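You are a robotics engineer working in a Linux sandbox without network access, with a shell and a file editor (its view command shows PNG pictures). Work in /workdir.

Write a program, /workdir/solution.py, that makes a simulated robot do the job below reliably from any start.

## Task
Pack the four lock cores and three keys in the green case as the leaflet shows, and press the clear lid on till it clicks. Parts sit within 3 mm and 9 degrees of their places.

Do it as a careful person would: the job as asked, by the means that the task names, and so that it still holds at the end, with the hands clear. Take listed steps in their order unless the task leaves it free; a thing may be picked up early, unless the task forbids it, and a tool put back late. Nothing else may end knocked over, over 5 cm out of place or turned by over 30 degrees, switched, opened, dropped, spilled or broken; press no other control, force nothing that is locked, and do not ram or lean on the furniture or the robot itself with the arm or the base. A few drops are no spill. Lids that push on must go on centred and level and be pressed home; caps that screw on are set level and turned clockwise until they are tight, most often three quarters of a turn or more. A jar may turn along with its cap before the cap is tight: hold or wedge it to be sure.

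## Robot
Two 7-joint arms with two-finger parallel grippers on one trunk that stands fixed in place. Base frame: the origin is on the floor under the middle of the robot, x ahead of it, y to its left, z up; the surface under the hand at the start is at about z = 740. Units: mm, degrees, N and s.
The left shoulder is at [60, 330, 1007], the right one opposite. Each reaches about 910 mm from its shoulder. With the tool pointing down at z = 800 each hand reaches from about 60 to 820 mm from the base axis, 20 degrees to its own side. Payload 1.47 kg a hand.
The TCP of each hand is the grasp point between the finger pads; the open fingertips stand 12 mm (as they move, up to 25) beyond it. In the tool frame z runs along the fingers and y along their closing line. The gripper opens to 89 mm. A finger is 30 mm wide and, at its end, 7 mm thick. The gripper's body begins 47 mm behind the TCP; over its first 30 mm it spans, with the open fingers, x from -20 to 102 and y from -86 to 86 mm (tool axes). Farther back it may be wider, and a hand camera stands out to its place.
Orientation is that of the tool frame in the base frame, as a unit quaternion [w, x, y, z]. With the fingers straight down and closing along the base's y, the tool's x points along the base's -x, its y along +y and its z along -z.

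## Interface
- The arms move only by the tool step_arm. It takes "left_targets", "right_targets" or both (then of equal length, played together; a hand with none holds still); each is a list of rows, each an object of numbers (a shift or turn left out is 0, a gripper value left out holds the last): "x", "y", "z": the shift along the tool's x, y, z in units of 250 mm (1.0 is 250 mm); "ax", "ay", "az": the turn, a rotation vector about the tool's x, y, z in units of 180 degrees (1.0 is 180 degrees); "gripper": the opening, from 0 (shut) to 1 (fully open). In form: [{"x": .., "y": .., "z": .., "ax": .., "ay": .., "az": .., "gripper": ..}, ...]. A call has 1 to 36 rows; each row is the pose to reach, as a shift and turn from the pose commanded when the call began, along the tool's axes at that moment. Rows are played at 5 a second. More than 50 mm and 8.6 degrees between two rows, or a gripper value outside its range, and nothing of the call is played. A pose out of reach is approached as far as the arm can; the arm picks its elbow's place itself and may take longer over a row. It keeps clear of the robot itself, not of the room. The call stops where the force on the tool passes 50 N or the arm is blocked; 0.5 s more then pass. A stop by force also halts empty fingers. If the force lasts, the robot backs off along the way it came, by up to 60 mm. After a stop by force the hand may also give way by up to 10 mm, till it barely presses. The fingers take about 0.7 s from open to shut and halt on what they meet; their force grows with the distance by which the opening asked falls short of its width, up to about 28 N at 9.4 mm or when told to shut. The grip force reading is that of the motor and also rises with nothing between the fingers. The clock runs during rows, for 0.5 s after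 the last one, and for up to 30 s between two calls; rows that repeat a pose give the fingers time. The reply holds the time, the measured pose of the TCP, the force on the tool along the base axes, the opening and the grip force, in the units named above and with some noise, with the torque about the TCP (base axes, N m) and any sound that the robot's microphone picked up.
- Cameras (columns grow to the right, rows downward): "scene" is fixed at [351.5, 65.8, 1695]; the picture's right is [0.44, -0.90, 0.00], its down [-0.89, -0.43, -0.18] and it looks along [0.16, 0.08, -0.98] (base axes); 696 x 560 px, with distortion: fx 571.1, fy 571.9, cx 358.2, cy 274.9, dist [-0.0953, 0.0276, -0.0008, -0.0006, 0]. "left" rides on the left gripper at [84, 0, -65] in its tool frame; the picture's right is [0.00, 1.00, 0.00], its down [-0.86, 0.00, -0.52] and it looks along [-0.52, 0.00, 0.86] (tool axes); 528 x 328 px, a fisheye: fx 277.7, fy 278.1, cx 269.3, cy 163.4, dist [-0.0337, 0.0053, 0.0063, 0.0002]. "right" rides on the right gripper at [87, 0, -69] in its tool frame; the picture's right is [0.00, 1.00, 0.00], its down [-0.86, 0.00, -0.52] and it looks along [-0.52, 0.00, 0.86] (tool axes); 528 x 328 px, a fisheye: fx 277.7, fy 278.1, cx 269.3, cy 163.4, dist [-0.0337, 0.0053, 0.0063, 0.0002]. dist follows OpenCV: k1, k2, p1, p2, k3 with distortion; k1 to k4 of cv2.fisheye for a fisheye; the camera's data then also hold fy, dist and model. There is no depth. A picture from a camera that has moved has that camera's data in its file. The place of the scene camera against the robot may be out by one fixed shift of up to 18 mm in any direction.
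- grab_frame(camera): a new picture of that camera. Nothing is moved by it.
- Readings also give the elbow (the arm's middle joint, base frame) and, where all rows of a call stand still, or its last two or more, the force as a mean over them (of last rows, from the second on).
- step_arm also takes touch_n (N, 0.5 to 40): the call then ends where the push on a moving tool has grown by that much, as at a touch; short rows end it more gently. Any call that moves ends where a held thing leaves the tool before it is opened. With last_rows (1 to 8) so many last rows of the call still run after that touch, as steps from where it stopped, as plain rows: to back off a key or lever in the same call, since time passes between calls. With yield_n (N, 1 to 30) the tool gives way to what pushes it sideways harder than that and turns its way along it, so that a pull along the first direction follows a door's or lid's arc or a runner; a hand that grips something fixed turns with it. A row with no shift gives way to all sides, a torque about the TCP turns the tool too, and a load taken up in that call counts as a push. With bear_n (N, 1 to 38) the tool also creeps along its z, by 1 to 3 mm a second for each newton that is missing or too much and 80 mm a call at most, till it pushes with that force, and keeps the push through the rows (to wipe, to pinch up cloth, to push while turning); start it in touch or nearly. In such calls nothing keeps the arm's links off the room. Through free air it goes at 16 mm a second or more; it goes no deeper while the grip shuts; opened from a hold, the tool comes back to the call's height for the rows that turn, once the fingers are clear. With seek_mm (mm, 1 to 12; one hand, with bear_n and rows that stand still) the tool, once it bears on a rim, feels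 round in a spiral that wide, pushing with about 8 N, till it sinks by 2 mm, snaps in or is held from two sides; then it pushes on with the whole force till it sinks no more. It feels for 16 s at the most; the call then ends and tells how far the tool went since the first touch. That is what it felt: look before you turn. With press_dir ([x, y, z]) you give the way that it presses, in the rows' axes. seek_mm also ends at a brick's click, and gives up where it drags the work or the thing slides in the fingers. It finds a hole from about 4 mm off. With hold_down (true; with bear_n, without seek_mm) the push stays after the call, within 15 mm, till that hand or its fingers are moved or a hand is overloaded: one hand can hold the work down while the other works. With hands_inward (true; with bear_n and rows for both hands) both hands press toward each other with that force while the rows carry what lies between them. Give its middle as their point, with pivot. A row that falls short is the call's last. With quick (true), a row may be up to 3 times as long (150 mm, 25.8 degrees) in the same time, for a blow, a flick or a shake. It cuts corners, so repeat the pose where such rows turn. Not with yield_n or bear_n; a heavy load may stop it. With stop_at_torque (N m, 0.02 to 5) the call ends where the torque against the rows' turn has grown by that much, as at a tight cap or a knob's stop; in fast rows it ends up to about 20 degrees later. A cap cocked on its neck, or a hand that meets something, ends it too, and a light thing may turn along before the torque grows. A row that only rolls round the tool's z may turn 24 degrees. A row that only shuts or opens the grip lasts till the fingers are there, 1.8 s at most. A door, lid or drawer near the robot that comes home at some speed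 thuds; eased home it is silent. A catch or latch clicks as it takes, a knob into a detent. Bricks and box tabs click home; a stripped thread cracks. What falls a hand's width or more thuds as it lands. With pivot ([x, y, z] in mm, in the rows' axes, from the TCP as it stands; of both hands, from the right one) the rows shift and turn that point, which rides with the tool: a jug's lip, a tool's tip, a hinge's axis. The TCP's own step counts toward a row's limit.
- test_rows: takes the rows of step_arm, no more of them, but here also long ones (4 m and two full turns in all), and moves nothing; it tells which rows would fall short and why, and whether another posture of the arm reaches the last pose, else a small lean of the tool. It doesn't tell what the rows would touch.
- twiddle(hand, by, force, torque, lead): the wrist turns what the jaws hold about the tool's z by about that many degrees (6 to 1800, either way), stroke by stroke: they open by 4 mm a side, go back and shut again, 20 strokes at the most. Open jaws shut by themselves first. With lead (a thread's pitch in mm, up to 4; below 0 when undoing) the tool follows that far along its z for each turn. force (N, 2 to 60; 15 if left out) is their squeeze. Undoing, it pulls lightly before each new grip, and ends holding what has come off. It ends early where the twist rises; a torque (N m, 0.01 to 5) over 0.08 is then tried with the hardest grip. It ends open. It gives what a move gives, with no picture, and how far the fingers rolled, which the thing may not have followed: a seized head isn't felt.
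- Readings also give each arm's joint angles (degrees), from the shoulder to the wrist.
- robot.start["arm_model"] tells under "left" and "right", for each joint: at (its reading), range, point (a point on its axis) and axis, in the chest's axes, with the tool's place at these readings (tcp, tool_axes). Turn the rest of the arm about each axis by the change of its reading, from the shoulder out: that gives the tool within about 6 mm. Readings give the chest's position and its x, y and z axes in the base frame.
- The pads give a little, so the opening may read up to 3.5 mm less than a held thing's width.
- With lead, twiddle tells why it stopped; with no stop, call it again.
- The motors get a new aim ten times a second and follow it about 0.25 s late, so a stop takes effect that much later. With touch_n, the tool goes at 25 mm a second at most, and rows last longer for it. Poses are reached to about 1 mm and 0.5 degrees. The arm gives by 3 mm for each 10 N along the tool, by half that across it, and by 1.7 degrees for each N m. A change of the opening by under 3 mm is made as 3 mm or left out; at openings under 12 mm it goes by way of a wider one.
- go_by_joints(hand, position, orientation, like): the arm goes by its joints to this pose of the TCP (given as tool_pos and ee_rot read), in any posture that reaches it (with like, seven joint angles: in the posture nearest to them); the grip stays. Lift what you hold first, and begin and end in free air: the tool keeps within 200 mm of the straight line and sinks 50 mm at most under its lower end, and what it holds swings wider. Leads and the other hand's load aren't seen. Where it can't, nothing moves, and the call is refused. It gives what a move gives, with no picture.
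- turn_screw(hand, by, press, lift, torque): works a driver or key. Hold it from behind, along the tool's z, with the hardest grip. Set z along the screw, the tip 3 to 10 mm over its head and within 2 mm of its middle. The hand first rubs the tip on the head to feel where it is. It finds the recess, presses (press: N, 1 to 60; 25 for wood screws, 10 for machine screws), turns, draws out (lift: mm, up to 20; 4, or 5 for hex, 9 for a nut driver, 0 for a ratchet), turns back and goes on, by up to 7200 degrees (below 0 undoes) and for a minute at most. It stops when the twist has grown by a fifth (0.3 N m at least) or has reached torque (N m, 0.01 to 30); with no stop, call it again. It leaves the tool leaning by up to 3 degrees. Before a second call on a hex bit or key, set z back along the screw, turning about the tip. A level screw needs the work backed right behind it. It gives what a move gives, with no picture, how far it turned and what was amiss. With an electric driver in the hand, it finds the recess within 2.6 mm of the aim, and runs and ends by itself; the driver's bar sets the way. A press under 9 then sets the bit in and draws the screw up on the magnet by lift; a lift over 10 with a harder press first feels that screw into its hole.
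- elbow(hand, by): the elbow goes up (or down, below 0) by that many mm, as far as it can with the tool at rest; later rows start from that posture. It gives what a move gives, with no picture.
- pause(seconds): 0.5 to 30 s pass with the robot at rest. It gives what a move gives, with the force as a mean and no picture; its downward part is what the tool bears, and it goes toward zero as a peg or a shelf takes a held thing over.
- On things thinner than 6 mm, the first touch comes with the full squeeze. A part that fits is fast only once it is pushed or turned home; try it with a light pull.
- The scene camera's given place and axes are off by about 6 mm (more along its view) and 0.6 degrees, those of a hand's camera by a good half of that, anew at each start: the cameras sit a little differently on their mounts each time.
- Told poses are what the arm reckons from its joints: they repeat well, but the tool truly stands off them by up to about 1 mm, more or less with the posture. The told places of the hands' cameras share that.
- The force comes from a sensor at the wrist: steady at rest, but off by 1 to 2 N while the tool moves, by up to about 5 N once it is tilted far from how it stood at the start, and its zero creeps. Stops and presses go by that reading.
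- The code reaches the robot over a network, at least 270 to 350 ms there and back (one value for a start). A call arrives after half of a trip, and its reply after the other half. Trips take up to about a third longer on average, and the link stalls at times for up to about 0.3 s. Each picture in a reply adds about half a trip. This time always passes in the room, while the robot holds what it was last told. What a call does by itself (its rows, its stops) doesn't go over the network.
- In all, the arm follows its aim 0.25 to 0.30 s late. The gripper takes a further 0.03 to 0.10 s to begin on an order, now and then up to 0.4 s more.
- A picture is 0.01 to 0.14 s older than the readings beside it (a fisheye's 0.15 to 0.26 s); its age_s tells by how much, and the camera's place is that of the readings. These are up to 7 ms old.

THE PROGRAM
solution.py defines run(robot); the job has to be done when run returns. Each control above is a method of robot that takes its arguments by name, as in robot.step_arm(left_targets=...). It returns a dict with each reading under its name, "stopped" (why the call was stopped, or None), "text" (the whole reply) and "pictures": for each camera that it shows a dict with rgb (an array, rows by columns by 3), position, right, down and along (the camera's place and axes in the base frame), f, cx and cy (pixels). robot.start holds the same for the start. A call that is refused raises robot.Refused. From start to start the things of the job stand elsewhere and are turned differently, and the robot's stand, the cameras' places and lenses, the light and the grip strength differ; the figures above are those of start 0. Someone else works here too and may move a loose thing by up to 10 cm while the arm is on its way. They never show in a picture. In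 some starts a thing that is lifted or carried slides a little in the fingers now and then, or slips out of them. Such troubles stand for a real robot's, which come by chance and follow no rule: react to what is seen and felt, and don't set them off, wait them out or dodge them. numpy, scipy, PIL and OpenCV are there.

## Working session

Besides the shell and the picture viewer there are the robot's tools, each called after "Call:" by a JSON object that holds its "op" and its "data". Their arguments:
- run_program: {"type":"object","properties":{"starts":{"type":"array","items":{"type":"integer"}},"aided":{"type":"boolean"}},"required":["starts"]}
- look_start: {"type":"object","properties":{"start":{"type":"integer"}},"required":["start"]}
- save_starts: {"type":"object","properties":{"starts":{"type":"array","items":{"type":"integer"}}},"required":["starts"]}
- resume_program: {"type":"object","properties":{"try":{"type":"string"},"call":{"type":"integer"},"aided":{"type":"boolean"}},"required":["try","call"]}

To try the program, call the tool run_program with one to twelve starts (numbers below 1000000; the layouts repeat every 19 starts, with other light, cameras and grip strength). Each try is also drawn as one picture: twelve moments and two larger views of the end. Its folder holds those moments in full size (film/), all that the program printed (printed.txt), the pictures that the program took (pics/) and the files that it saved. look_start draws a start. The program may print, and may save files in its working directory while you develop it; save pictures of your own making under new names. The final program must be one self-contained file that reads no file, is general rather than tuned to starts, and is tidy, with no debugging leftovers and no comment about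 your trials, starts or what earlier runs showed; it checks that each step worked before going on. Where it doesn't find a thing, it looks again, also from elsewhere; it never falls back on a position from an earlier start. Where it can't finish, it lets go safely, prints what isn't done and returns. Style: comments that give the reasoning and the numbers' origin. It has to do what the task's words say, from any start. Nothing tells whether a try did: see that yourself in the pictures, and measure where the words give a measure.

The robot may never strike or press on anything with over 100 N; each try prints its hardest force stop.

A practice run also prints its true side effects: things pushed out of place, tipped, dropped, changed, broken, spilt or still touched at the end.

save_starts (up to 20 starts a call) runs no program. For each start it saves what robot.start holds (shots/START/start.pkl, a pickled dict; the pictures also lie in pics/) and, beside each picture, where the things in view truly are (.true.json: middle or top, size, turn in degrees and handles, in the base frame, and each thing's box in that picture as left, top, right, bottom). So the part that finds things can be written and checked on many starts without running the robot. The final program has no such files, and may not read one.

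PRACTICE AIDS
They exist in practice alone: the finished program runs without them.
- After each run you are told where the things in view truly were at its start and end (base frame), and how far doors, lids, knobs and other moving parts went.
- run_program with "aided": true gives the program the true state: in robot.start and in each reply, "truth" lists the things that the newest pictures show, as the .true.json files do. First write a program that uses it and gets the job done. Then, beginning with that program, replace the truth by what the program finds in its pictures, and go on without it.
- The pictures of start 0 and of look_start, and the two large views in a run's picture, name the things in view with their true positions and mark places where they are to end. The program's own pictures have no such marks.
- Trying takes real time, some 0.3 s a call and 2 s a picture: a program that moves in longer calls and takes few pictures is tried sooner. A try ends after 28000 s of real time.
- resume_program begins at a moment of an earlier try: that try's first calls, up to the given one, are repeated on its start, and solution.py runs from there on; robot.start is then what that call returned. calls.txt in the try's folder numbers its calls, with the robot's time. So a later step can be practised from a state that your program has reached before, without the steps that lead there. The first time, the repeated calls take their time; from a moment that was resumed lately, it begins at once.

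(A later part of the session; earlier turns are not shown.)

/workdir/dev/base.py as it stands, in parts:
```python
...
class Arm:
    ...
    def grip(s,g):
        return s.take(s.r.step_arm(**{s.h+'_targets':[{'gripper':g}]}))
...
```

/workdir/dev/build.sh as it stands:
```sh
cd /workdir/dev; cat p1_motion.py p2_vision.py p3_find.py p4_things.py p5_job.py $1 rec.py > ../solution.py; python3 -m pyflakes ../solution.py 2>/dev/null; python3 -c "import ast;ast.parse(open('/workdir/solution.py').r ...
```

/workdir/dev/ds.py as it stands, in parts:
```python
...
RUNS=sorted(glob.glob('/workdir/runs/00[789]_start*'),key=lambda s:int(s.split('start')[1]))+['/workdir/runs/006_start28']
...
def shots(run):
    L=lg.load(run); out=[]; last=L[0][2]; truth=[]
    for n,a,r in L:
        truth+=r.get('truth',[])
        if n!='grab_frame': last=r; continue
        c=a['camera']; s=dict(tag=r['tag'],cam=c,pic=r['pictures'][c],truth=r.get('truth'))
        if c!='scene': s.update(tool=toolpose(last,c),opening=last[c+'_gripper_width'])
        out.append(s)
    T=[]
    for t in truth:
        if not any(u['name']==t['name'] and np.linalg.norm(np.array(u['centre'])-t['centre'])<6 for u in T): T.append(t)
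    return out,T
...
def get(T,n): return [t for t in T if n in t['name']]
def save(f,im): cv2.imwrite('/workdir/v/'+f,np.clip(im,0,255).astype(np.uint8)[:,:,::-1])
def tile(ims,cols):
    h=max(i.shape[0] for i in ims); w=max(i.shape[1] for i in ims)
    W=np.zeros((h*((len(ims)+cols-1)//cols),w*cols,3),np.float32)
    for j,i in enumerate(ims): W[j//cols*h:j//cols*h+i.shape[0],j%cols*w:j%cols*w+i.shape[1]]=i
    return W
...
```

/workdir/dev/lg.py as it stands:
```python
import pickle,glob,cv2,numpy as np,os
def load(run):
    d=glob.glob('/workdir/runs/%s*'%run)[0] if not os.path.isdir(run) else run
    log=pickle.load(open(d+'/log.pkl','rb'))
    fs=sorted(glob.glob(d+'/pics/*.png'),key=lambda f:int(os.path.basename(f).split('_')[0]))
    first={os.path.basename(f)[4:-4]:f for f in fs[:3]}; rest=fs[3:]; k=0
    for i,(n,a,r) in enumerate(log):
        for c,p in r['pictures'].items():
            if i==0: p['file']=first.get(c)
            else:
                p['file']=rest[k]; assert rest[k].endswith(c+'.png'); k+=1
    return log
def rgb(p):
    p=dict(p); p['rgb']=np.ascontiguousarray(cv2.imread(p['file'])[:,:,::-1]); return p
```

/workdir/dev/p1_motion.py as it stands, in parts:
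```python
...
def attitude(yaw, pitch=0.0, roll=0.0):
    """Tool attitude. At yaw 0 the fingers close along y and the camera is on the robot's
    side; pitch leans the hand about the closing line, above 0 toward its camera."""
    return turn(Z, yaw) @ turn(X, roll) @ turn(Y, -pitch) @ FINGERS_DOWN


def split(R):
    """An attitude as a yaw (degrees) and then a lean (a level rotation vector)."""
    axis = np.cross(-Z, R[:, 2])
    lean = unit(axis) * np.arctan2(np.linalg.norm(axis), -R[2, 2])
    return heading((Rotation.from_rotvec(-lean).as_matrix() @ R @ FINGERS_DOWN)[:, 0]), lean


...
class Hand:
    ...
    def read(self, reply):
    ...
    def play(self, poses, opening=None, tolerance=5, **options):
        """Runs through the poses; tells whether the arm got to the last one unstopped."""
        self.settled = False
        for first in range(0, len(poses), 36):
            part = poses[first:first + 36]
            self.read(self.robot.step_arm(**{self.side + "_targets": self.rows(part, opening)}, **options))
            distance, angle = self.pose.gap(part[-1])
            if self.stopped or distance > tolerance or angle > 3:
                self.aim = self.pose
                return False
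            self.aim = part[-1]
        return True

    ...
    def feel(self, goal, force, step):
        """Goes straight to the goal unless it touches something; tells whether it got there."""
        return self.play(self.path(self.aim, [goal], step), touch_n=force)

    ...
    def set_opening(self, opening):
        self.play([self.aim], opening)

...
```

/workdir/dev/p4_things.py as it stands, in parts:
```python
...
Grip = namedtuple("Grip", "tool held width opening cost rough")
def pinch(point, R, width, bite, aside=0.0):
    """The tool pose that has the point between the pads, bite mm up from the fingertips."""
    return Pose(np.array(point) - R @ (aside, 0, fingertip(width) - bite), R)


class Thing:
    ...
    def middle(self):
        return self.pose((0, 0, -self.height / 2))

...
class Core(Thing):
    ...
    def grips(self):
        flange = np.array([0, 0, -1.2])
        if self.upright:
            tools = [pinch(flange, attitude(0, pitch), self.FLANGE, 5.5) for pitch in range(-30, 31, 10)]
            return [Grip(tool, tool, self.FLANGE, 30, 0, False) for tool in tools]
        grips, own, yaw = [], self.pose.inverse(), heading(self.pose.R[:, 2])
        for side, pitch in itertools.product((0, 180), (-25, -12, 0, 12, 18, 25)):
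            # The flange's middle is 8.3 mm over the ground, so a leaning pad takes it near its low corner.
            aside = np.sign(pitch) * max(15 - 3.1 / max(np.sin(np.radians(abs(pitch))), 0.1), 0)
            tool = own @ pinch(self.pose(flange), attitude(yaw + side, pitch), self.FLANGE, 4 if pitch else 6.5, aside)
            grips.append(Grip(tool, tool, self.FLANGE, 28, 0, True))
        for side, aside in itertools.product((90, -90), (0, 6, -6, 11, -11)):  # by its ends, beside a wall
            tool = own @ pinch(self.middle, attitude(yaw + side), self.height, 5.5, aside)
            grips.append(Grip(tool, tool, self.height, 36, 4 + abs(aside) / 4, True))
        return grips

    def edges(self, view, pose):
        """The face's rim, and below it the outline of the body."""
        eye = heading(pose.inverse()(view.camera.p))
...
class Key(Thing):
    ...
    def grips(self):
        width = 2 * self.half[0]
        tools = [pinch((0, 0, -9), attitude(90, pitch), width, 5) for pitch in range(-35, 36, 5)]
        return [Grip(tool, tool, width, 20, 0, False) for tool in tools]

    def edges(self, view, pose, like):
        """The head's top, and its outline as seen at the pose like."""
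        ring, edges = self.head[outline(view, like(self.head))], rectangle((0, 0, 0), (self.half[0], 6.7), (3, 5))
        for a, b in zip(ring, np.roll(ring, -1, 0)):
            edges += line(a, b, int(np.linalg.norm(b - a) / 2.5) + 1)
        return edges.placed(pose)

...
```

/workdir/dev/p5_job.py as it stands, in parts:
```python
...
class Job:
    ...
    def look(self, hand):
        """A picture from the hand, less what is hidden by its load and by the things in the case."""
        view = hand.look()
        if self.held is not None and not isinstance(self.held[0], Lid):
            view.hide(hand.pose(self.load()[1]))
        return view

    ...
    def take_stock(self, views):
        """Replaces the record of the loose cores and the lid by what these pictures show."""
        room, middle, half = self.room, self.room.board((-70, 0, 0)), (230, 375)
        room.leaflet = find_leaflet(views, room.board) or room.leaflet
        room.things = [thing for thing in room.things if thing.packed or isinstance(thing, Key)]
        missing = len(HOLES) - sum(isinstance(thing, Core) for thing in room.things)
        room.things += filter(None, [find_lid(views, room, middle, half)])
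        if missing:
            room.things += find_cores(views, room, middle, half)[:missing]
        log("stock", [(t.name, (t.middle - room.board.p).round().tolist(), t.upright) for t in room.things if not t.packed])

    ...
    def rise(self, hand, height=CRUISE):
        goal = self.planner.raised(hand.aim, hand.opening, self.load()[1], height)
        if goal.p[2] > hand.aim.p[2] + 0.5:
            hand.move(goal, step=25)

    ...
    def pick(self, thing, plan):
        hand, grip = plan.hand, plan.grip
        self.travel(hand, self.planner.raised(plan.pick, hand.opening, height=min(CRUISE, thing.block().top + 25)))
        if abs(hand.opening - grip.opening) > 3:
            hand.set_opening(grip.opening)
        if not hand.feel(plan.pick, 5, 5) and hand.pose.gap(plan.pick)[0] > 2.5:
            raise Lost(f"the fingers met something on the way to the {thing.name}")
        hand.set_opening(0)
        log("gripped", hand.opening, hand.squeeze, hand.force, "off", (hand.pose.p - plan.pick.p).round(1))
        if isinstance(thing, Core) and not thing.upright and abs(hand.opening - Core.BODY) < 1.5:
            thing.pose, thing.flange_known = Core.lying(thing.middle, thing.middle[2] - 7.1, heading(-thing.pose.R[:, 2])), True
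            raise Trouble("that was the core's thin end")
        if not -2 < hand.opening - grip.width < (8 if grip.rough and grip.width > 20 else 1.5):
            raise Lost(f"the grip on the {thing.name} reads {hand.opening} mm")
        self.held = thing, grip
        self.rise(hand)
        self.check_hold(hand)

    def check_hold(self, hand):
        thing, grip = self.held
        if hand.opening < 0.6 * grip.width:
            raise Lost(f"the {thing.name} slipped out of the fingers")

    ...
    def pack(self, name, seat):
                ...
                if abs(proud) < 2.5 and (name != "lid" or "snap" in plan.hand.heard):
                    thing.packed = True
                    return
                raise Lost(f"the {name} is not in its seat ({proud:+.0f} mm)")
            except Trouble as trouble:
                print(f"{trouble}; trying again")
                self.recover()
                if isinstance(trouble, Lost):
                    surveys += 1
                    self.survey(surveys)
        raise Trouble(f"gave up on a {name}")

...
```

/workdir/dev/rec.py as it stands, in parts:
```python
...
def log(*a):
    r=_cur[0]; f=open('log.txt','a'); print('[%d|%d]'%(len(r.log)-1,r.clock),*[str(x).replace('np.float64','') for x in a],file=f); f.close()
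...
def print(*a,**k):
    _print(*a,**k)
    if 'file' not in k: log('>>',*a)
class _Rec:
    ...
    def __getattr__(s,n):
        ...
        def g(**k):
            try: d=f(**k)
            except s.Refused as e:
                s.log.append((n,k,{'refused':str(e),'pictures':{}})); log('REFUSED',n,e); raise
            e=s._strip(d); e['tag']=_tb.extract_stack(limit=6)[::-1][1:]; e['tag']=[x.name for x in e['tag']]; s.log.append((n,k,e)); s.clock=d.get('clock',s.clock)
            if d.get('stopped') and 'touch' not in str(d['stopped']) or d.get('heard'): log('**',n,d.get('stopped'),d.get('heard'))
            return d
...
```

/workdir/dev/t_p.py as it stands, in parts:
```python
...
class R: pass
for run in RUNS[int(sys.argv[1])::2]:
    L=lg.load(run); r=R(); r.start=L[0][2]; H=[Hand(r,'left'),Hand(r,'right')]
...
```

```bash
cd /workdir/dev; cat > sh.py <<'E'
# python3 sh.py RUN first last [cols] [scale]: tiles the pictures of these calls
from ds import *
L=lg.load(sys.argv[1]); idx=[]
for a in sys.argv[2].split(','):
    a=a.split('-'); idx+=range(int(a[0]),int(a[-1])+1)
cols=int(sys.argv[3]) if len(sys.argv)>3 else 3; sc=float(sys.argv[4]) if len(sys.argv)>4 else 1
ims=[]
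for i in idx:
    n,a,r=L[i]
    for c,p in r['pictures'].items():
        if n=='grab_frame' or c+'_targets' in a:
            im=cv2.resize(lg.rgb(p)['rgb'],None,fx=sc,fy=sc,interpolation=cv2.INTER_CUBIC); cv2.putText(im,'%d %s'%(i,c),(30,20),0,.6,(255,255,0),2); ims.append(im)
save('sh.png',tile(ims,cols)); print(len(ims))
E
python3 - <<'E'
import lg
L=lg.load('011_start39')
for i in list(range(79,95))+list(range(238,243))+list(range(483,493)):
    n,a,r=L[i]; print(i,n,list(r['pictures']),r.get('tag',[''])[:3],r.get('left_tool_pos') if i<400 else r.get('right_tool_pos'),r.get('left_gripper_width') if i<400 else r.get('right_gripper_width'),r.get('left_force') if i<400 else r.get('right_force'))
print(L[491][2]['text'])
E
python3 sh.py 011_start39 79-128 4 0.75
```

```text
79 step_arm [] ['play', 'set_opening', 'inspect'] [610.3, 374.0, 924.1] 29.6 [0.0, 0.8, 0.4]
80 test_rows [] ['can_follow', 'travel', 'look_at'] None None None
81 step_arm [] ['play', 'move', 'travel'] [611.0, 283.3, 852.2] 29.6 [0.0, 0.4, -0.1]
82 pause [] ['rest', 'look', 'look'] [610.4, 282.6, 852.0] 29.6 [-0.1, 0.4, -0.2]
83 grab_frame ['left'] ['look', 'look', 'look_at'] None None None
84 test_rows [] ['can_follow', 'travel', 'inspect'] None None None
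85 step_arm [] ['play', 'move', 'travel'] [598.9, 281.5, 852.0] 29.6 [-0.1, 0.3, -0.2]
86 pause [] ['rest', 'look', 'look'] [599.0, 281.4, 851.9] 29.6 [-0.1, 0.3, -0.3]
87 grab_frame ['left'] ['look', 'look', 'inspect'] None None None
88 test_rows [] ['can_follow', 'choose', 'pack'] None None None
89 test_rows [] ['can_follow', 'travel', 'pick'] None None None
90 step_arm [] ['play', 'move', 'travel'] [604.1, 272.5, 817.1] 29.6 [-0.2, 0.2, -0.5]
91 step_arm [] ['play', 'feel', 'pick'] [604.6, 272.4, 786.5] 29.6 [-0.2, 0.2, 0.0]
92 step_arm [] ['play', 'set_opening', 'pick'] [604.2, 272.5, 786.9] 0.0 [-0.1, 0.2, -0.2]
93 step_arm [] ['play', 'move', 'rise'] [604.3, 272.6, 850.2] 0.0 [0.1, 0.3, -0.4]
94 step_arm [] ['play', 'set_opening', 'sweep'] [604.2, 272.6, 851.5] 88.9 [0.3, 0.2, -0.3]
238 step_arm [] ['play', 'move', 'travel'] [561.0, 258.4, 809.4] 28.1 [0.0, 0.8, -0.1]
239 step_arm [] ['play', 'feel', 'pick'] [561.3, 257.9, 768.8] 28.1 [0.0, 0.4, 0.0]
240 step_arm [] ['play', 'set_opening', 'pick'] [561.1, 257.9, 768.5] 16.9 [-0.1, 0.6, -0.2]
241 step_arm [] ['play', 'move', 'rise'] [561.0, 258.2, 856.2] 0.0 [-0.2, 0.6, -0.2]
242 test_rows [] ['can_follow', 'choose', 'pack'] None None None
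483 step_arm [] ['play', 'move', 'travel'] [684.9, -22.8, 838.1] 75.9 [-0.5, 0.5, 0.1]
484 step_arm [] ['play', 'feel', 'pick'] [685.2, -22.4, 795.8] 75.9 [-0.4, 0.5, 0.0]
485 step_arm [] ['play', 'set_opening', 'pick'] [685.0, -22.5, 795.5] 59.3 [-0.3, 0.3, 0.0]
486 step_arm [] ['play', 'move', 'rise'] [684.2, -22.9, 873.3] 59.3 [-0.2, 0.4, -1.1]
487 test_rows [] ['can_follow', 'travel', 'insert'] None None None
488 step_arm [] ['play', 'move', 'travel'] [588.7, -31.7, 873.3] 51.5 [-0.3, 0.4, -0.5]
489 pause [] ['rest', 'look', 'look'] [589.1, -30.4, 872.7] 0.0 [-0.4, 0.7, -0.3]
490 grab_frame ['right'] ['look', 'look', 'aim_at_case'] None None None
491 step_arm [] ['play', 'move', 'insert'] [589.1, -30.4, 872.8] 0.0 [-0.3, 0.6, -0.3]
492 test_rows [] ['can_follow', 'choose', 'pack'] None None None
clock: 692.5
left_tool_pos: [579.3, 440.3, 989.3]
left_ee_rot: [0.0, -0.706, 0.708, -0.002]
left_force: [0.2, 0.4, -0.4]
left_moment: [-0.07, 0.04, 0.01]
left_gripper_width: 22.4
left_finger_force: 0.0
left_joint angles: [-22.4, 11.1, 11.3, 99.9, -2.0, 69.1, -100.8]
left_elbow: [162.9, 361.0, 1285.0]
right_tool_pos: [589.1, -30.4, 872.8]
right_ee_rot: [0.0, -0.705, 0.709, -0.002]
right_force: [-0.3, 0.6, -0.3]
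right_moment: [-0.1, -0.04, 0.01]
right_gripper_width: 0.0
right_finger_force: 21.8
right_joint angles: [31.6, 31.6, -2.6, 89.3, 1.3, 59.1, 119.1]
right_elbow: [230.1, -228.1, 1229.1]
right joints allow a turn about the tool's z of: [60.0, -320.0]
chest position: [0.0, 0.0, 1007.1]
chest axes: [[1.0, 0.0, 0.0], [0.0, 1.0, 0.0], [0.0, 0.0, 1.0]]
stopped in row 1 (right hand): the held thing left the tool; the commanded pose is now the measured one
10
```

View /workdir/v/sh.png

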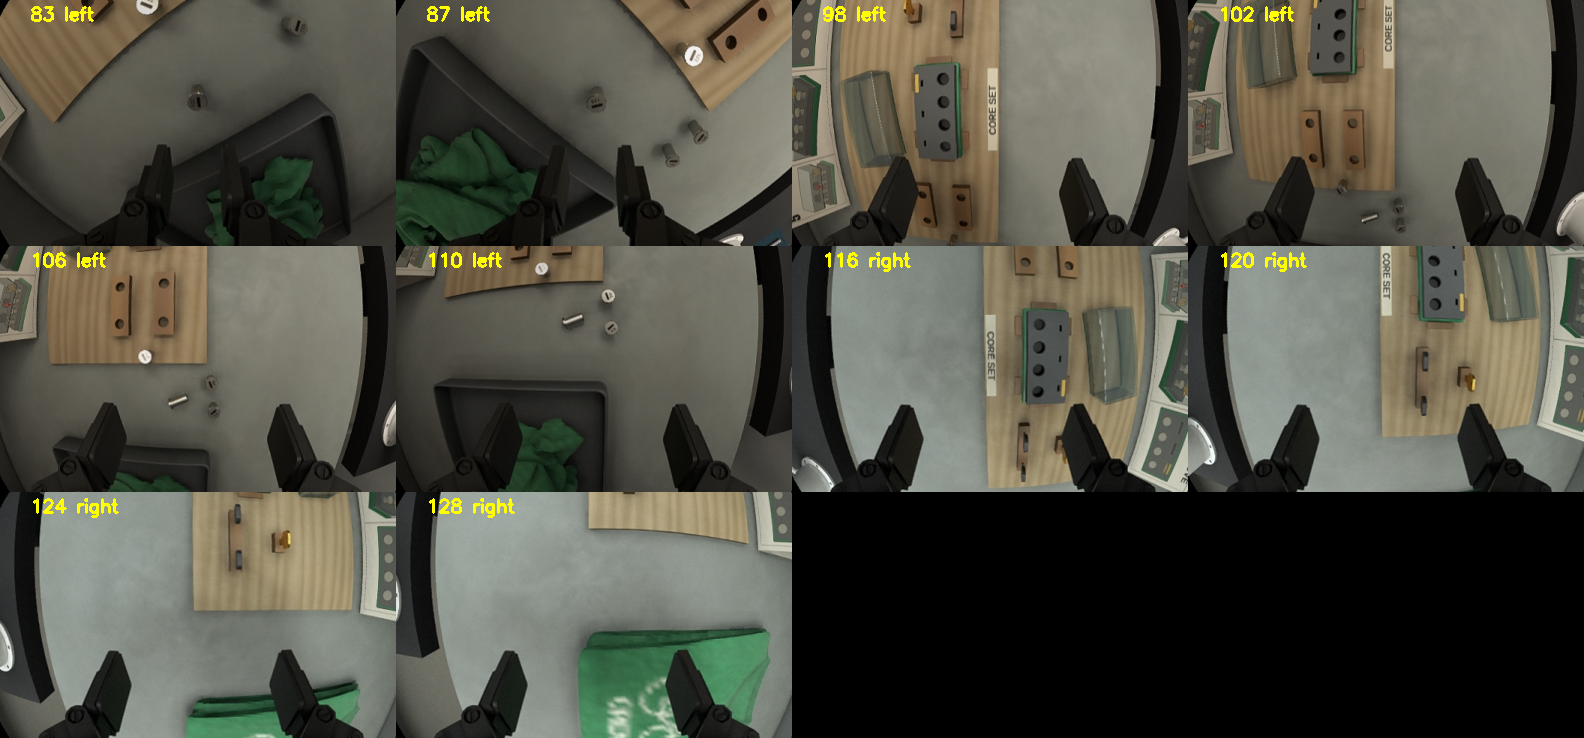

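```bash
cd /workdir/dev; python3 - <<'E'
import lg
L=lg.load('011_start39')
calls=[(L[i][0],L[i][1]) for i in (90,91,92)]
open('/workdir/solution.py','w').write('''
calls=%r
def run(robot):
    print(sorted(robot.start))
    for n,a in calls:
        r=getattr(robot,n)(**a); print(r['left_tool_pos'],r['left_gripper_width'],r['stopped'])
        t=robot.grab_frame(camera='left').get('truth',[])
        print([(x['centre'],x['tilt']) for x in t if 'matched' in x['name']])
'''%calls)
E
```

```text
(no output)
```

Call:
{"op": "resume_program", "data": {"try": "011_start39", "call": 89, "aided": true}}

```text
start 39: the program ran to its end; ended at 135 s after 6 calls; force stops 0; side effects: none; picture: runs/012_start39/film.png
truly, at the start (base frame, mm): matched core middle [500.0, 263.0, 753.0], turned -137.0 degrees; matched core middle [605.0, 274.0, 753.0], turned 62.0 degrees; matched core middle [504.0, 223.0, 753.0], turned -69.0 degrees; matched core middle [586.0, 187.0, 762.0], turned -63.0 degrees; black-headed key middle [564.0, -140.0, 773.0], turned -90.0 degrees; black-headed key middle [564.0, -195.0, 773.0], turned -90.0 degrees; fitting key middle [624.0, -167.0, 773.0], turned -90.0 degrees; case lid middle [686.0, -23.0, 772.0], turned -80.0 degrees; core case middle [590.0, -30.0, 762.0], turned -90.0 degrees; core set kit board middle [640.0, -30.0, 751.0], turned -90.0 degrees
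truly, at the end (base frame, mm): matched core middle [500.0, 263.0, 753.0], turned -137.0 degrees; matched core middle [549.0, 253.0, 747.0], turned 105.0 degrees; matched core middle [504.0, 223.0, 753.0], turned -69.0 degrees; matched core middle [586.0, 187.0, 762.0], turned -63.0 degrees; black-headed key middle [564.0, -140.0, 773.0], turned -90.0 degrees; black-headed key middle [564.0, -195.0, 773.0], turned -90.0 degrees; fitting key middle [624.0, -167.0, 773.0], turned -90.0 degrees; case lid middle [686.0, -23.0, 772.0], turned -80.0 degrees; shirt basket middle [640.0, 510.0, 762.0], turned 90.0 degrees; green crew t-shirt middle [644.0, 509.0, 797.0], its own corners (two of the hem, then the upper outer ends) [[552.0, 545.0, 746.0], [591.0, 515.0, 745.0], [536.0, 420.0, 754.0], [555.0, 480.0, 745.0]], the middle of its top edge [682.0, 504.0, 841.0], 11% lying open; folded green t-shirt middle [674.0, -544.0, 769.0], turned -89.0 degrees; folded green t-shirt middle [691.0, -539.0, 749.0], turned -91.0 degrees; core case middle [590.0, -30.0, 762.0], turned -90.0 degrees; core set kit board middle [640.0, -30.0, 751.0], turned -90.0 degrees; core set leaflet middle [896.0, -58.0, 873.0], turned -91.0 degrees
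['arm_model', 'chest axes', 'chest position', 'clock', 'every row is in reach', 'left_ee_rot', 'left_elbow', 'left_finger_force', 'left_force', 'left_gripper_width', 'left_joint angles', 'left_moment', 'left_tool_pos', 'pictures', 'right_ee_rot', 'right_elbow', 'right_finger_force', 'right_force', 'right_gripper_width', 'right_joint angles', 'right_moment', 'right_tool_pos', 'stopped', 'text', 'truth']
[604.5, 272.3, 818.2] 29.6 None
[([500.0, 263.0, 753.0], 0), ([549.0, 253.0, 748.0], 84), ([504.0, 223.0, 753.0], 0), ([586.0, 187.0, 762.0], 0)]
[604.4, 272.9, 786.6] 29.6 None
[([500.0, 263.0, 753.0], 0), ([549.0, 253.0, 747.0], 84), ([504.0, 223.0, 753.0], 0), ([586.0, 187.0, 762.0], 0)]
[604.2, 272.8, 786.6] 0.0 None
[([500.0, 263.0, 753.0], 0), ([549.0, 253.0, 747.0], 84), ([504.0, 223.0, 753.0], 0), ([586.0, 187.0, 762.0], 0)]
```

```bash
cd /workdir/dev; python3 - <<'E'
import re
s=open('p4_things.py').read()
old=s[s.index("        for side, aside in itertools.product((90, -90), (0, 6"):s.index("        return grips\n\n    def edges(self, view, pose):\n        \"\"\"The face's rim")]
new='''        # By its ends, beside a wall. If the jaws stand a little askew, it turns to fit them.
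        for side, skew, aside in itertools.product((90, -90), (0, 12, -12), (0, 5, -5, 9, -9, 12, -12)):
            tool, held = (own @ pinch(self.middle, attitude(yaw + side + a), self.height, 5.5, aside) for a in (skew, 0))
            grips.append(Grip(tool, held, self.height, 36, 4 + abs(aside) / 4 + abs(skew) / 6, True))
'''
s=s.replace(old,new)
s=s.replace("self.FLANGE, 5.5) for pitch in range(-30, 31, 10)]","self.FLANGE, 7.5) for pitch in range(-30, 31, 10)]")
open('p4_things.py','w').write(s)
s=open('t_p.py').read().replace("'26':0","'26':180").replace("RUNS[int(sys.argv[1])::2]","[r for r in RUNS if int(r[-2:])%19 in eval(sys.argv[1])]")
open('t_p.py','w').write(s)
s=open('p5_job.py').read()
s=s.replace('''            hand.set_opening(grip.opening)
        if not hand.feel(plan.pick''','''            hand.set_opening(grip.opening)
        self.look(hand); log("hover")
        if not hand.feel(plan.pick''')
s=s.replace('''        self.held = thing, grip
        self.rise(hand)
        self.check_hold(hand)
''','''        self.held = thing, grip
        self.look(hand); log("in hand")
        self.rise(hand)
        self.look(hand); log("lifted", hand.opening)
        self.check_hold(hand)
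''')
s=s.replace('''                    surveys += 1
''','''                    surveys += 1
                    if surveys > 3: break
''')
s=s.replace('''log("stock", [(t.name, (t.middle - room.board.p).round().tolist(), t.upright) for t in room.things if not t.packed])''','''log("stock", [(t.name[-4:], t.middle.round().astype(int).tolist(), int(t.upright)) for t in room.things if not t.packed and not isinstance(t, Key)])''')
open('p5_job.py','w').write(s)
s=open('rec.py').read()
s=s.replace("if d.get('stopped') and 'touch' not in str(d['stopped']) or","if d.get('stopped') and 'as much as was asked' not in str(d['stopped']) or")
open('rec.py','w').write(s)
E
python3 t_p.py "(6,7,2)"; sh build.sh
```

```text
2 3s core> l 14 (2,18,18) (30,66,-66)  |  key r 7 (90,3,0) (90,0,0) 
6 4s core> r 23 (180,0,0) (-180,0,0)  | core> r 14 (-90,18,18) (-90,66,-66)  |  key r 7 (90,3,0) (90,0,0)  |  key r 6 (90,3,0) (90,0,0) 
7 4s core> r 15 (0,12,12) (-60,72,-72)  |  key l 9 (90,15,-15) (90,15,-15) 
```

```bash
cd /workdir/dev; grep -n 'log("hover")\|skew' ../solution.py | head; wc -l ../solution.py
```

```text
751:        # By its ends, beside a wall. If the jaws stand a little askew, it turns to fit them.
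752:        for side, skew, aside in itertools.product((90, -90), (0, 12, -12), (0, 5, -5, 9, -9, 12, -12)):
753:            tool, held = (own @ pinch(self.middle, attitude(yaw + side + a), self.height, 5.5, aside) for a in (skew, 0))
754:            grips.append(Grip(tool, held, self.height, 36, 4 + abs(aside) / 4 + abs(skew) / 6, True))
1179:        self.look(hand); log("hover")
1399 ../solution.py
```

Call:
{"op": "run_program", "data": {"starts": [40,42,43,44], "aided": true}}

```text
start 40: the program ran to its end; ended at 285 s after 191 calls; force stops 0; side effects: none; picture: runs/013_start40/film.png
truly, at the start (base frame, mm): matched core middle [532.0, -19.0, 762.0], turned -50.0 degrees; matched core middle [489.0, -168.0, 747.0], turned -95.0 degrees; matched core middle [693.0, 187.0, 753.0], turned 120.0 degrees; matched core middle [518.0, -94.0, 762.0], turned -39.0 degrees; black-headed key middle [564.0, -190.0, 773.0], turned -90.0 degrees; black-headed key middle [564.0, -245.0, 773.0], turned -90.0 degrees; fitting key middle [624.0, -217.0, 773.0], turned -90.0 degrees; case lid middle [716.0, 64.0, 772.0], turned -82.0 degrees; core case middle [590.0, -80.0, 762.0], turned -90.0 degrees; core set kit board middle [640.0, -80.0, 751.0], turned -90.0 degrees; green crew t-shirt middle [644.0, 459.0, 797.0], its own corners (two of the hem, then the upper outer ends) [[552.0, 495.0, 746.0], [591.0, 465.0, 745.0], [536.0, 370.0, 754.0], [555.0, 430.0, 745.0]], the middle of its top edge [682.0, 454.0, 841.0], 11% lying open
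truly, at the end (base frame, mm): matched core middle [578.0, -65.0, 774.0], turned -146.0 degrees; matched core middle [489.0, -168.0, 747.0], turned -95.0 degrees; matched core middle [578.0, -37.0, 774.0], turned 86.0 degrees; matched core middle [578.0, -94.0, 774.0], turned -34.0 degrees; black-headed key middle [564.0, -190.0, 773.0], turned -90.0 degrees; black-headed key middle [564.0, -245.0, 773.0], turned -90.0 degrees; fitting key middle [624.0, -217.0, 773.0], turned -90.0 degrees; case lid middle [716.0, 64.0, 772.0], turned -82.0 degrees; green crew t-shirt middle [644.0, 459.0, 797.0], its own corners (two of the hem, then the upper outer ends) [[552.0, 495.0, 746.0], [591.0, 465.0, 745.0], [536.0, 370.0, 754.0], [555.0, 430.0, 745.0]], the middle of its top edge [682.0, 454.0, 841.0], 11% lying open; shirt basket middle [640.0, 460.0, 762.0], turned 90.0 degrees; folded green t-shirt middle [674.0, -594.0, 769.0], turned -89.0 degrees; folded green t-shirt middle [691.0, -589.0, 749.0], turned -91.0 degrees; core case middle [590.0, -79.0, 762.0], turned -90.0 degrees; core set kit board middle [640.0, -80.0, 751.0], turned -90.0 degrees
no way to take the lock core; trying again
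no way to take the lock core; trying again
no way to take the lock core; trying again
no way to take the lock core; trying again
no way to take the lock core; trying again
no way to take the lock core; trying again
no way to take the lock core; trying again
no way to take the lock core; trying again
no way to take the lock core; trying again
no way to take the lock core; trying again
no way to take the lock core; trying again
no way to take the lock core; trying again
Stopped: gave up on a lock core. Not done: lock core, black key, black key, brass key, lid.

start 42: the program ran to its end; ended at 285 s after 193 calls; force stops 0; side effects: none; picture: runs/013_start42/film.png
truly, at the start (base frame, mm): matched core middle [488.0, 169.0, 762.0], turned -79.0 degrees; matched core middle [581.0, 177.0, 762.0], turned -165.0 degrees; matched core middle [447.0, 6.0, 753.0], turned -153.0 degrees; matched core middle [437.0, -136.0, 747.0], turned -3.0 degrees; black-headed key middle [514.0, -140.0, 773.0], turned -90.0 degrees; black-headed key middle [514.0, -195.0, 773.0], turned -90.0 degrees; fitting key middle [574.0, -167.0, 773.0], turned -90.0 degrees; case lid middle [673.0, 146.0, 772.0], turned -60.0 degrees; core case middle [540.0, -30.0, 762.0], turned -90.0 degrees; core set kit board middle [590.0, -30.0, 751.0], turned -90.0 degrees
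truly, at the end (base frame, mm): matched core middle [529.0, -15.0, 774.0], turned -124.0 degrees; matched core middle [529.0, 12.0, 774.0], turned 176.0 degrees; matched core middle [528.0, -44.0, 774.0], turned -147.0 degrees; matched core middle [437.0, -136.0, 747.0], turned -3.0 degrees; black-headed key middle [514.0, -140.0, 773.0], turned -90.0 degrees; black-headed key middle [514.0, -195.0, 773.0], turned -90.0 degrees; fitting key middle [574.0, -167.0, 773.0], turned -90.0 degrees; case lid middle [673.0, 146.0, 772.0], turned -60.0 degrees; green crew t-shirt middle [594.0, 509.0, 797.0], its own corners (two of the hem, then the upper outer ends) [[502.0, 545.0, 746.0], [541.0, 515.0, 745.0], [486.0, 420.0, 754.0], [505.0, 480.0, 745.0]], the middle of its top edge [632.0, 504.0, 841.0], 11% lying open; folded green t-shirt middle [624.0, -544.0, 769.0], turned -89.0 degrees; shirt basket middle [590.0, 510.0, 762.0], turned 90.0 degrees; folded green t-shirt middle [641.0, -539.0, 749.0], turned -91.0 degrees
no way to take the lock core; trying again
no way to take the lock core; trying again
no way to take the lock core; trying again
no way to take the lock core; trying again
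no way to take the lock core; trying again
no way to take the lock core; trying again
no way to take the lock core; trying again
no way to take the lock core; trying again
no way to take the lock core; trying again
no way to take the lock core; trying again
no way to take the lock core; trying again
no way to take the lock core; trying again
Stopped: gave up on a lock core. Not done: lock core, black key, black key, brass key, lid.

start 43: the program ran to its end; ended at 798 s after 556 calls; force stops 0; side effects: none; picture: runs/013_start43/film.png
truly, at the start (base frame, mm): matched core middle [622.0, 155.0, 762.0], turned -34.0 degrees; matched core middle [615.0, -85.0, 762.0], turned -122.0 degrees; matched core middle [651.0, 240.0, 753.0], turned -142.0 degrees; matched core middle [619.0, 115.0, 762.0], turned 117.0 degrees; black-headed key middle [664.0, -140.0, 773.0], turned -90.0 degrees; black-headed key middle [664.0, -195.0, 773.0], turned -90.0 degrees; fitting key middle [724.0, -167.0, 773.0], turned -90.0 degrees; case lid middle [824.0, 117.0, 772.0], turned 73.0 degrees; core case middle [690.0, -30.0, 762.0], turned -90.0 degrees; folded green t-shirt middle [774.0, -544.0, 769.0], turned -89.0 degrees
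truly, at the end (base frame, mm): matched core middle [677.0, -15.0, 774.0], turned -51.0 degrees; matched core middle [678.0, -71.0, 774.0], turned -123.0 degrees; matched core middle [677.0, 13.0, 774.0], turned -154.0 degrees; matched core middle [677.0, -43.0, 774.0], turned 170.0 degrees; black-headed key middle [704.0, 9.0, 779.0], turned -90.0 degrees; black-headed key middle [704.0, -30.0, 779.0], turned -90.0 degrees; fitting key middle [705.0, -68.0, 779.0], turned -90.0 degrees; case lid middle [832.0, 116.0, 772.0], turned 74.0 degrees; green crew t-shirt middle [744.0, 509.0, 797.0], its own corners (two of the hem, then the upper outer ends) [[652.0, 545.0, 746.0], [691.0, 515.0, 745.0], [636.0, 420.0, 754.0], [655.0, 480.0, 745.0]], the middle of its top edge [782.0, 504.0, 841.0], 11% lying open; shirt basket middle [740.0, 510.0, 762.0], turned 90.0 degrees; folded green t-shirt middle [774.0, -544.0, 769.0], turned -89.0 degrees; folded green t-shirt middle [791.0, -539.0, 749.0], turned -91.0 degrees
the grip on the lid reads 69.1 mm; trying again
the grip on the lid reads 69.1 mm; trying again
the grip on the lid reads 68.8 mm; trying again
the grip on the lid reads 68.8 mm; trying again
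Stopped: gave up on a lid. Not done: lid.

start 44: the program ran to its end; ended at 630 s after 453 calls; force stops 0; side effects: none; picture: runs/013_start44/film.png
truly, at the start (base frame, mm): matched core middle [447.0, -32.0, 753.0], turned -33.0 degrees; matched core middle [652.0, 311.0, 753.0], turned 23.0 degrees; matched core middle [452.0, 91.0, 747.0], turned -161.0 degrees; matched core middle [463.0, 199.0, 762.0], turned -162.0 degrees; black-headed key middle [514.0, -90.0, 773.0], turned -90.0 degrees; black-headed key middle [514.0, -145.0, 773.0], turned -90.0 degrees; fitting key middle [574.0, -117.0, 773.0], turned -90.0 degrees; case lid middle [649.0, -66.0, 772.0], turned -117.0 degrees; core case middle [540.0, 20.0, 762.0], turned -90.0 degrees; core set kit board middle [590.0, 20.0, 751.0], turned -90.0 degrees
truly, at the end (base frame, mm): matched core middle [528.0, 6.0, 774.0], turned -33.0 degrees; matched core middle [528.0, 63.0, 774.0], turned -12.0 degrees; matched core middle [527.0, -21.0, 774.0], turned -124.0 degrees; matched core middle [528.0, 35.0, 774.0], turned -168.0 degrees; black-headed key middle [556.0, 59.0, 779.0], turned -90.0 degrees; black-headed key middle [554.0, 22.0, 779.0], turned -90.0 degrees; fitting key middle [554.0, -16.0, 779.0], turned -90.0 degrees; case lid middle [540.0, 21.0, 785.0], turned -90.0 degrees; green crew t-shirt middle [594.0, 559.0, 797.0], its own corners (two of the hem, then the upper outer ends) [[502.0, 595.0, 746.0], [541.0, 565.0, 745.0], [486.0, 470.0, 754.0], [505.0, 530.0, 745.0]], the middle of its top edge [632.0, 554.0, 841.0], 11% lying open; folded green t-shirt middle [624.0, -494.0, 769.0], turned -89.0 degrees; folded green t-shirt middle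 [641.0, -489.0, 749.0], turned -91.0 degrees; shirt basket middle [590.0, 560.0, 762.0], turned 90.0 degrees
The cores and keys are packed and the lid has clicked.
```

```bash
cd /workdir/runs; for s in 40 42; do echo == $s; grep -v "hover\|in hand" 013_start$s/log.txt | grep -A14 "felt" | tail -22 | cut -c1-150 | head -12; done; echo == 43; grep -n "plan lid" -A6 013_start43/log.txt | head -14 | cut -c1-150; echo == 44;  grep -v "hover\|in hand\|lifted" 013_start44/log.txt | cut -c1-130 | tail -66; tail -qn1 013*/log.txt
```

```text
== 40
[153|228] plan lock core left final True cost 2.1 pick (90, 0, 0) place (90, 0, 0) goal [-12. -14.  16.]
[162|241] measured [-0.9 -0.4 -0. ] [517.3 -94.4 776. ] 0.0
[163|241] plan lock core left final True cost 2.1 pick (90, 0, 0) place (90, 0, 0) goal [-12. -14.  16.]
[169|250] gripped 16.9 28.1 [-0.7 -0.4  0. ] off [0.1 0.8 0.1]
[174|255] lifted 16.9
[178|258] case [0.1 0.4 0.4] -0.07 1.0
[182|267] poke 0 0 True 11.1 of 11.0 [-0.7 -0.3 -0.4] None
[188|278] felt -0.7 [-0.8 -0.4  0.5]
[189|279] >> no way to take the lock core; trying again
[189|279] >> no way to take the lock core; trying again
[189|279] >> no way to take the lock core; trying again
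[189|279] >> no way to take the lock core; trying again
== 42
[155|228] plan lock core left final True cost 1.8 pick (90, 0, 0) place (90, 0, 0) goal [-11.9 -14.1  16. ]
[164|241] measured [-0.8  1.6  0.6] [446.9   6.8 767.6] 0.0
[165|241] plan lock core left final True cost 1.8 pick (90, 0, 0) place (90, 0, 0) goal [-11.9 -14.1  16. ]
[171|250] gripped 16.9 27.8 [ 0.4 -0.7  0.2] off [-0.   0.   0.2]
[176|255] lifted 16.9
[180|259] case [-0.  -0.1  0.1] -0.08 0.97
[184|268] poke 0 0 True 11.4 of 11.0 [ 0.2 -0.7 -0.3] None
[190|278] felt -1.6 [ 0.3 -0.5  0.4]
[191|279] >> no way to take the lock core; trying again
[191|279] >> no way to take the lock core; trying again
[191|279] >> no way to take the lock core; trying again
[191|279] >> no way to take the lock core; trying again
== 43
80:[357|536] plan lid left final False cost 7.6 pick (70, 28, 0) place (90, 0, 0) goal [-145.8  199.4   11. ]
81-[366|549] measured [ 2.4 -0.3 -0.2] [824.4 115.9 795.8] 3.3
82-[367|549] refused left (-107, 28, 0) (-90, 0, 0)
83:[368|549] plan lid left final False cost 6.7 pick (73, 28, 0) place (90, 0, 0) goal [-145.8  199.4   11. ]
84-[372|555] hover
85-[374|561] gripped 69.1 27.9 [ 1.2 -1.4  0.4] off [-0.3  0.2 -0. ]
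86-[374|561] >> the grip on the lid reads 69.1 mm; trying again
87-[413|607] stock [('lid', [824, 115, 772], 1)]
88-[416|613] refused left (-105, 28, 0) (-90, 0, 0)
89:[417|613] plan lid left final False cost 7.7 pick (75, 28, 0) place (90, 0, 0) goal [-145.8  199.4   11. ]
90-[426|626] measured [ 1.9  1.5 -0.8] [826.4 116.7 795.2] 1.9
91-[427|626] refused left (-107, 28, 0) (-90, 0, 0)
92:[428|626] plan lid left final False cost 6.8 pick (73, 28, 0) place (90, 0, 0) goal [-145.8  199.4   11. ]
93-[432|632] hover
== 44
[158|225] plan lock core right final True cost 1.8 pick (-90, 0, 0) place (-90, 0, 0) goal [-12. -14.  16.]
[167|238] measured [-0.7 -0.5  0. ] [447.3 -31.7 767. ] 0.0
[168|238] refused right (90, 0, 0) (90, 0, 0)
[169|238] plan lock core right final True cost 1.8 pick (-90, 0, 0) place (-90, 0, 0) goal [-12. -14.  16.]
[175|247] gripped 16.5 27.1 [ 0.2 -0.2  0.4] off [-0.2 -0.3  0.1]
[184|256] case [ 0.3 -0.1 -0.8] -0.23 0.99
[188|265] poke 0 0 True 10.9 of 11.0 [ 0.2 -0.3  0.2] None
[194|274] felt 1.2 [ 0.3 -0.1  1.1]
[196|275] plan lock core right final False cost 24.3 pick (-177, 0, 0) place (180, 0, 0) goal [-144.9   53.6  -27.5]
[205|290] measured [-0.1 -0.3  0. ] [449.  103.  748.5] 4.0
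[206|290] plan lock core right final False cost 22.3 pick (179, 0, 0) place (180, 0, 0) goal [-144.9   53.6  -27.5]
[212|299] gripped 27.7 27.0 [-0.3  0.   2. ] off [0.2 0.5 0.6]
[221|311] set down [ 0.2 -0.1  0.6] [-0.1 -0.5  0.9] 27.7
[224|314] plan lock core right final False cost 13.7 pick (-90, 18, 18) place (-90, 66, -66) goal [-144.7  200.2   -9. ]
[233|325] measured [ 1.1 -1.   0. ] [396.1  72.4 748.5] 4.0
[234|325] plan lock core right final False cost 13.7 pick (-86, 18, 18) place (-75, 66, -66) goal [-144.7  200.2   -9. ]
[240|334] gripped 16.8 27.3 [ 0.1 -0.3  0.8] off [-0.4 -0.  -0.3]
[249|348] set down [ 0.8  0.2 -0.9] [ 0.3 -0.1  1.2] 16.8
[252|351] refused right (120, 0, 0) (90, 0, 0)
[253|351] plan lock core right final True cost 1.9 pick (-60, 0, 0) place (-90, 0, 0) goal [-12.1 -42.   16. ]
[263|366] measured [ 0.8 -0.3  0.4] [396.1 219.7 767.4] 105.0
[264|366] refused right (120, 0, 0) (90, 0, 0)
[265|366] plan lock core right final True cost 1.9 pick (-60, 0, 0) place (-90, 0, 0) goal [-12.1 -42.   16. ]
[271|377] gripped 16.8 26.8 [ 0.4 -0.3  0.3] off [-0.1 -0.8 -0.7]
[280|387] case [-0.2  0.2 -0.4] -0.27 0.99
[284|395] poke 0 0 True 11.5 of 11.0 [ 0.1 -0.4  0.1] None
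[290|405] felt 0.5 [ 0.1 -0.4  1. ]
[292|406] plan black key right final True cost 4.8 pick (90, 3, 0) place (90, 0, 0) goal [15.1 38.  27. ]
[301|418] measured [-0.8  0.3  0. ] [512.4 -89.6 797. ] 0.0
[302|418] plan black key right final True cost 4.8 pick (90, 3, 0) place (90, 0, 0) goal [15.1 38.  27. ]
[309|429] gripped 4.8 25.0 [0.8 0.  0.3] off [ 0.5  0.1 -0.2]
[319|439] case [0.3 0.4 0.3] -0.17 0.91
[323|449] poke 0 0 True 21.3 of 21.0 [ 0.3 -0.4  0.4] None
[329|459] felt 0.2 [0.2 0.1 0.7]
[331|460] plan black key right final True cost 7.6 pick (90, 3, 0) place (90, 0, 0) goal [15. -0. 27.]
[340|472] measured [-1.4  0.2 -0. ] [ 512.2 -144.7  797. ] 0.0
[341|472] plan black key right final True cost 7.6 pick (90, 3, 0) place (90, 0, 0) goal [15. -0. 27.]
[347|481] gripped 5.3 25.7 [1.6 0.2 0.3] off [ 0.2 -0.6  0.1]
[356|490] case [-0.4  0.3  0. ] -0.25 0.9
[360|500] poke 0 0 True 20.7 of 21.0 [ 0.2 -0.4  0.9] None
[366|509] felt 0.4 [0.3 0.  1. ]
[368|511] plan brass key right final True cost 6.5 pick (90, 3, 0) place (90, 0, 0) goal [ 14.9 -38.   27. ]
[377|523] measured [-1.8  0.3  0. ] [ 571.6 -116.7  797. ] 0.0
[378|523] plan brass key right final True cost 4.7 pick (90, 3, 0) place (90, 0, 0) goal [ 14.9 -38.   27. ]
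[384|534] gripped 2.5 24.3 [ 1.6 -0.3  0.3] off [0.4 0.1 1.1]
[393|542] case [-0.7  0.5 -0.1] -0.11 0.93
[397|552] poke 0 0 True 20.0 of 21.0 [ 0.  -0.3  2.4] None
[403|562] felt 0.5 [ 0.5 -0.1  0.6]
[405|563] plan lid right final True cost 0.1 pick (-115, 0, 0) place (-90, 0, 0) goal [ 0.  0. 32.]
[414|575] measured [ 1.1  1.4 -0.5] [649.1 -64.8 795.5] 1.6
[415|575] plan lid right final True cost 0.1 pick (-117, 0, 0) place (-90, 0, 0) goal [ 0.  0. 32.]
[421|585] gripped 59.1 26.9 [-0.1 -0.3  0.6] off [ 0.1 -0.4 -0.3]
[430|594] case [-0.6  0.3  0.3] -0.11 0.61
[434|603] poke 0 0 True 14.6 of 15.0 [ 0.4 -0.1  1. ] None
[440|612] felt 1.3 [ 0.6 -0.2  1. ]
[441|613] press [ 0.3 -0.3  2.4] 1.2  None
[442|614] press [0.1 0.  5.2] 1.1  None
[443|615] press [-1.5 -1.7  7.6] 1.0  None
[444|616] press [-2.1 -1.8 10.1] 0.9  None
[445|618] press [-2.8 -2.2 11.6] 0.8  None
[446|619] press [-2.1 -2.7 12.8] 0.8  None
[447|620] ** step_arm None snap
[447|620] press [-3.8 -4.  15. ] -0.4 snap None
[450|624] felt again 0.2
[453|629] >> The cores and keys are packed and the lid has clicked.
[453|629] real 605 cpu 32
[191|284] real 253 cpu 24
[193|284] real 252 cpu 25
[556|798] real 689 cpu 41
[453|629] real 605 cpu 32
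```

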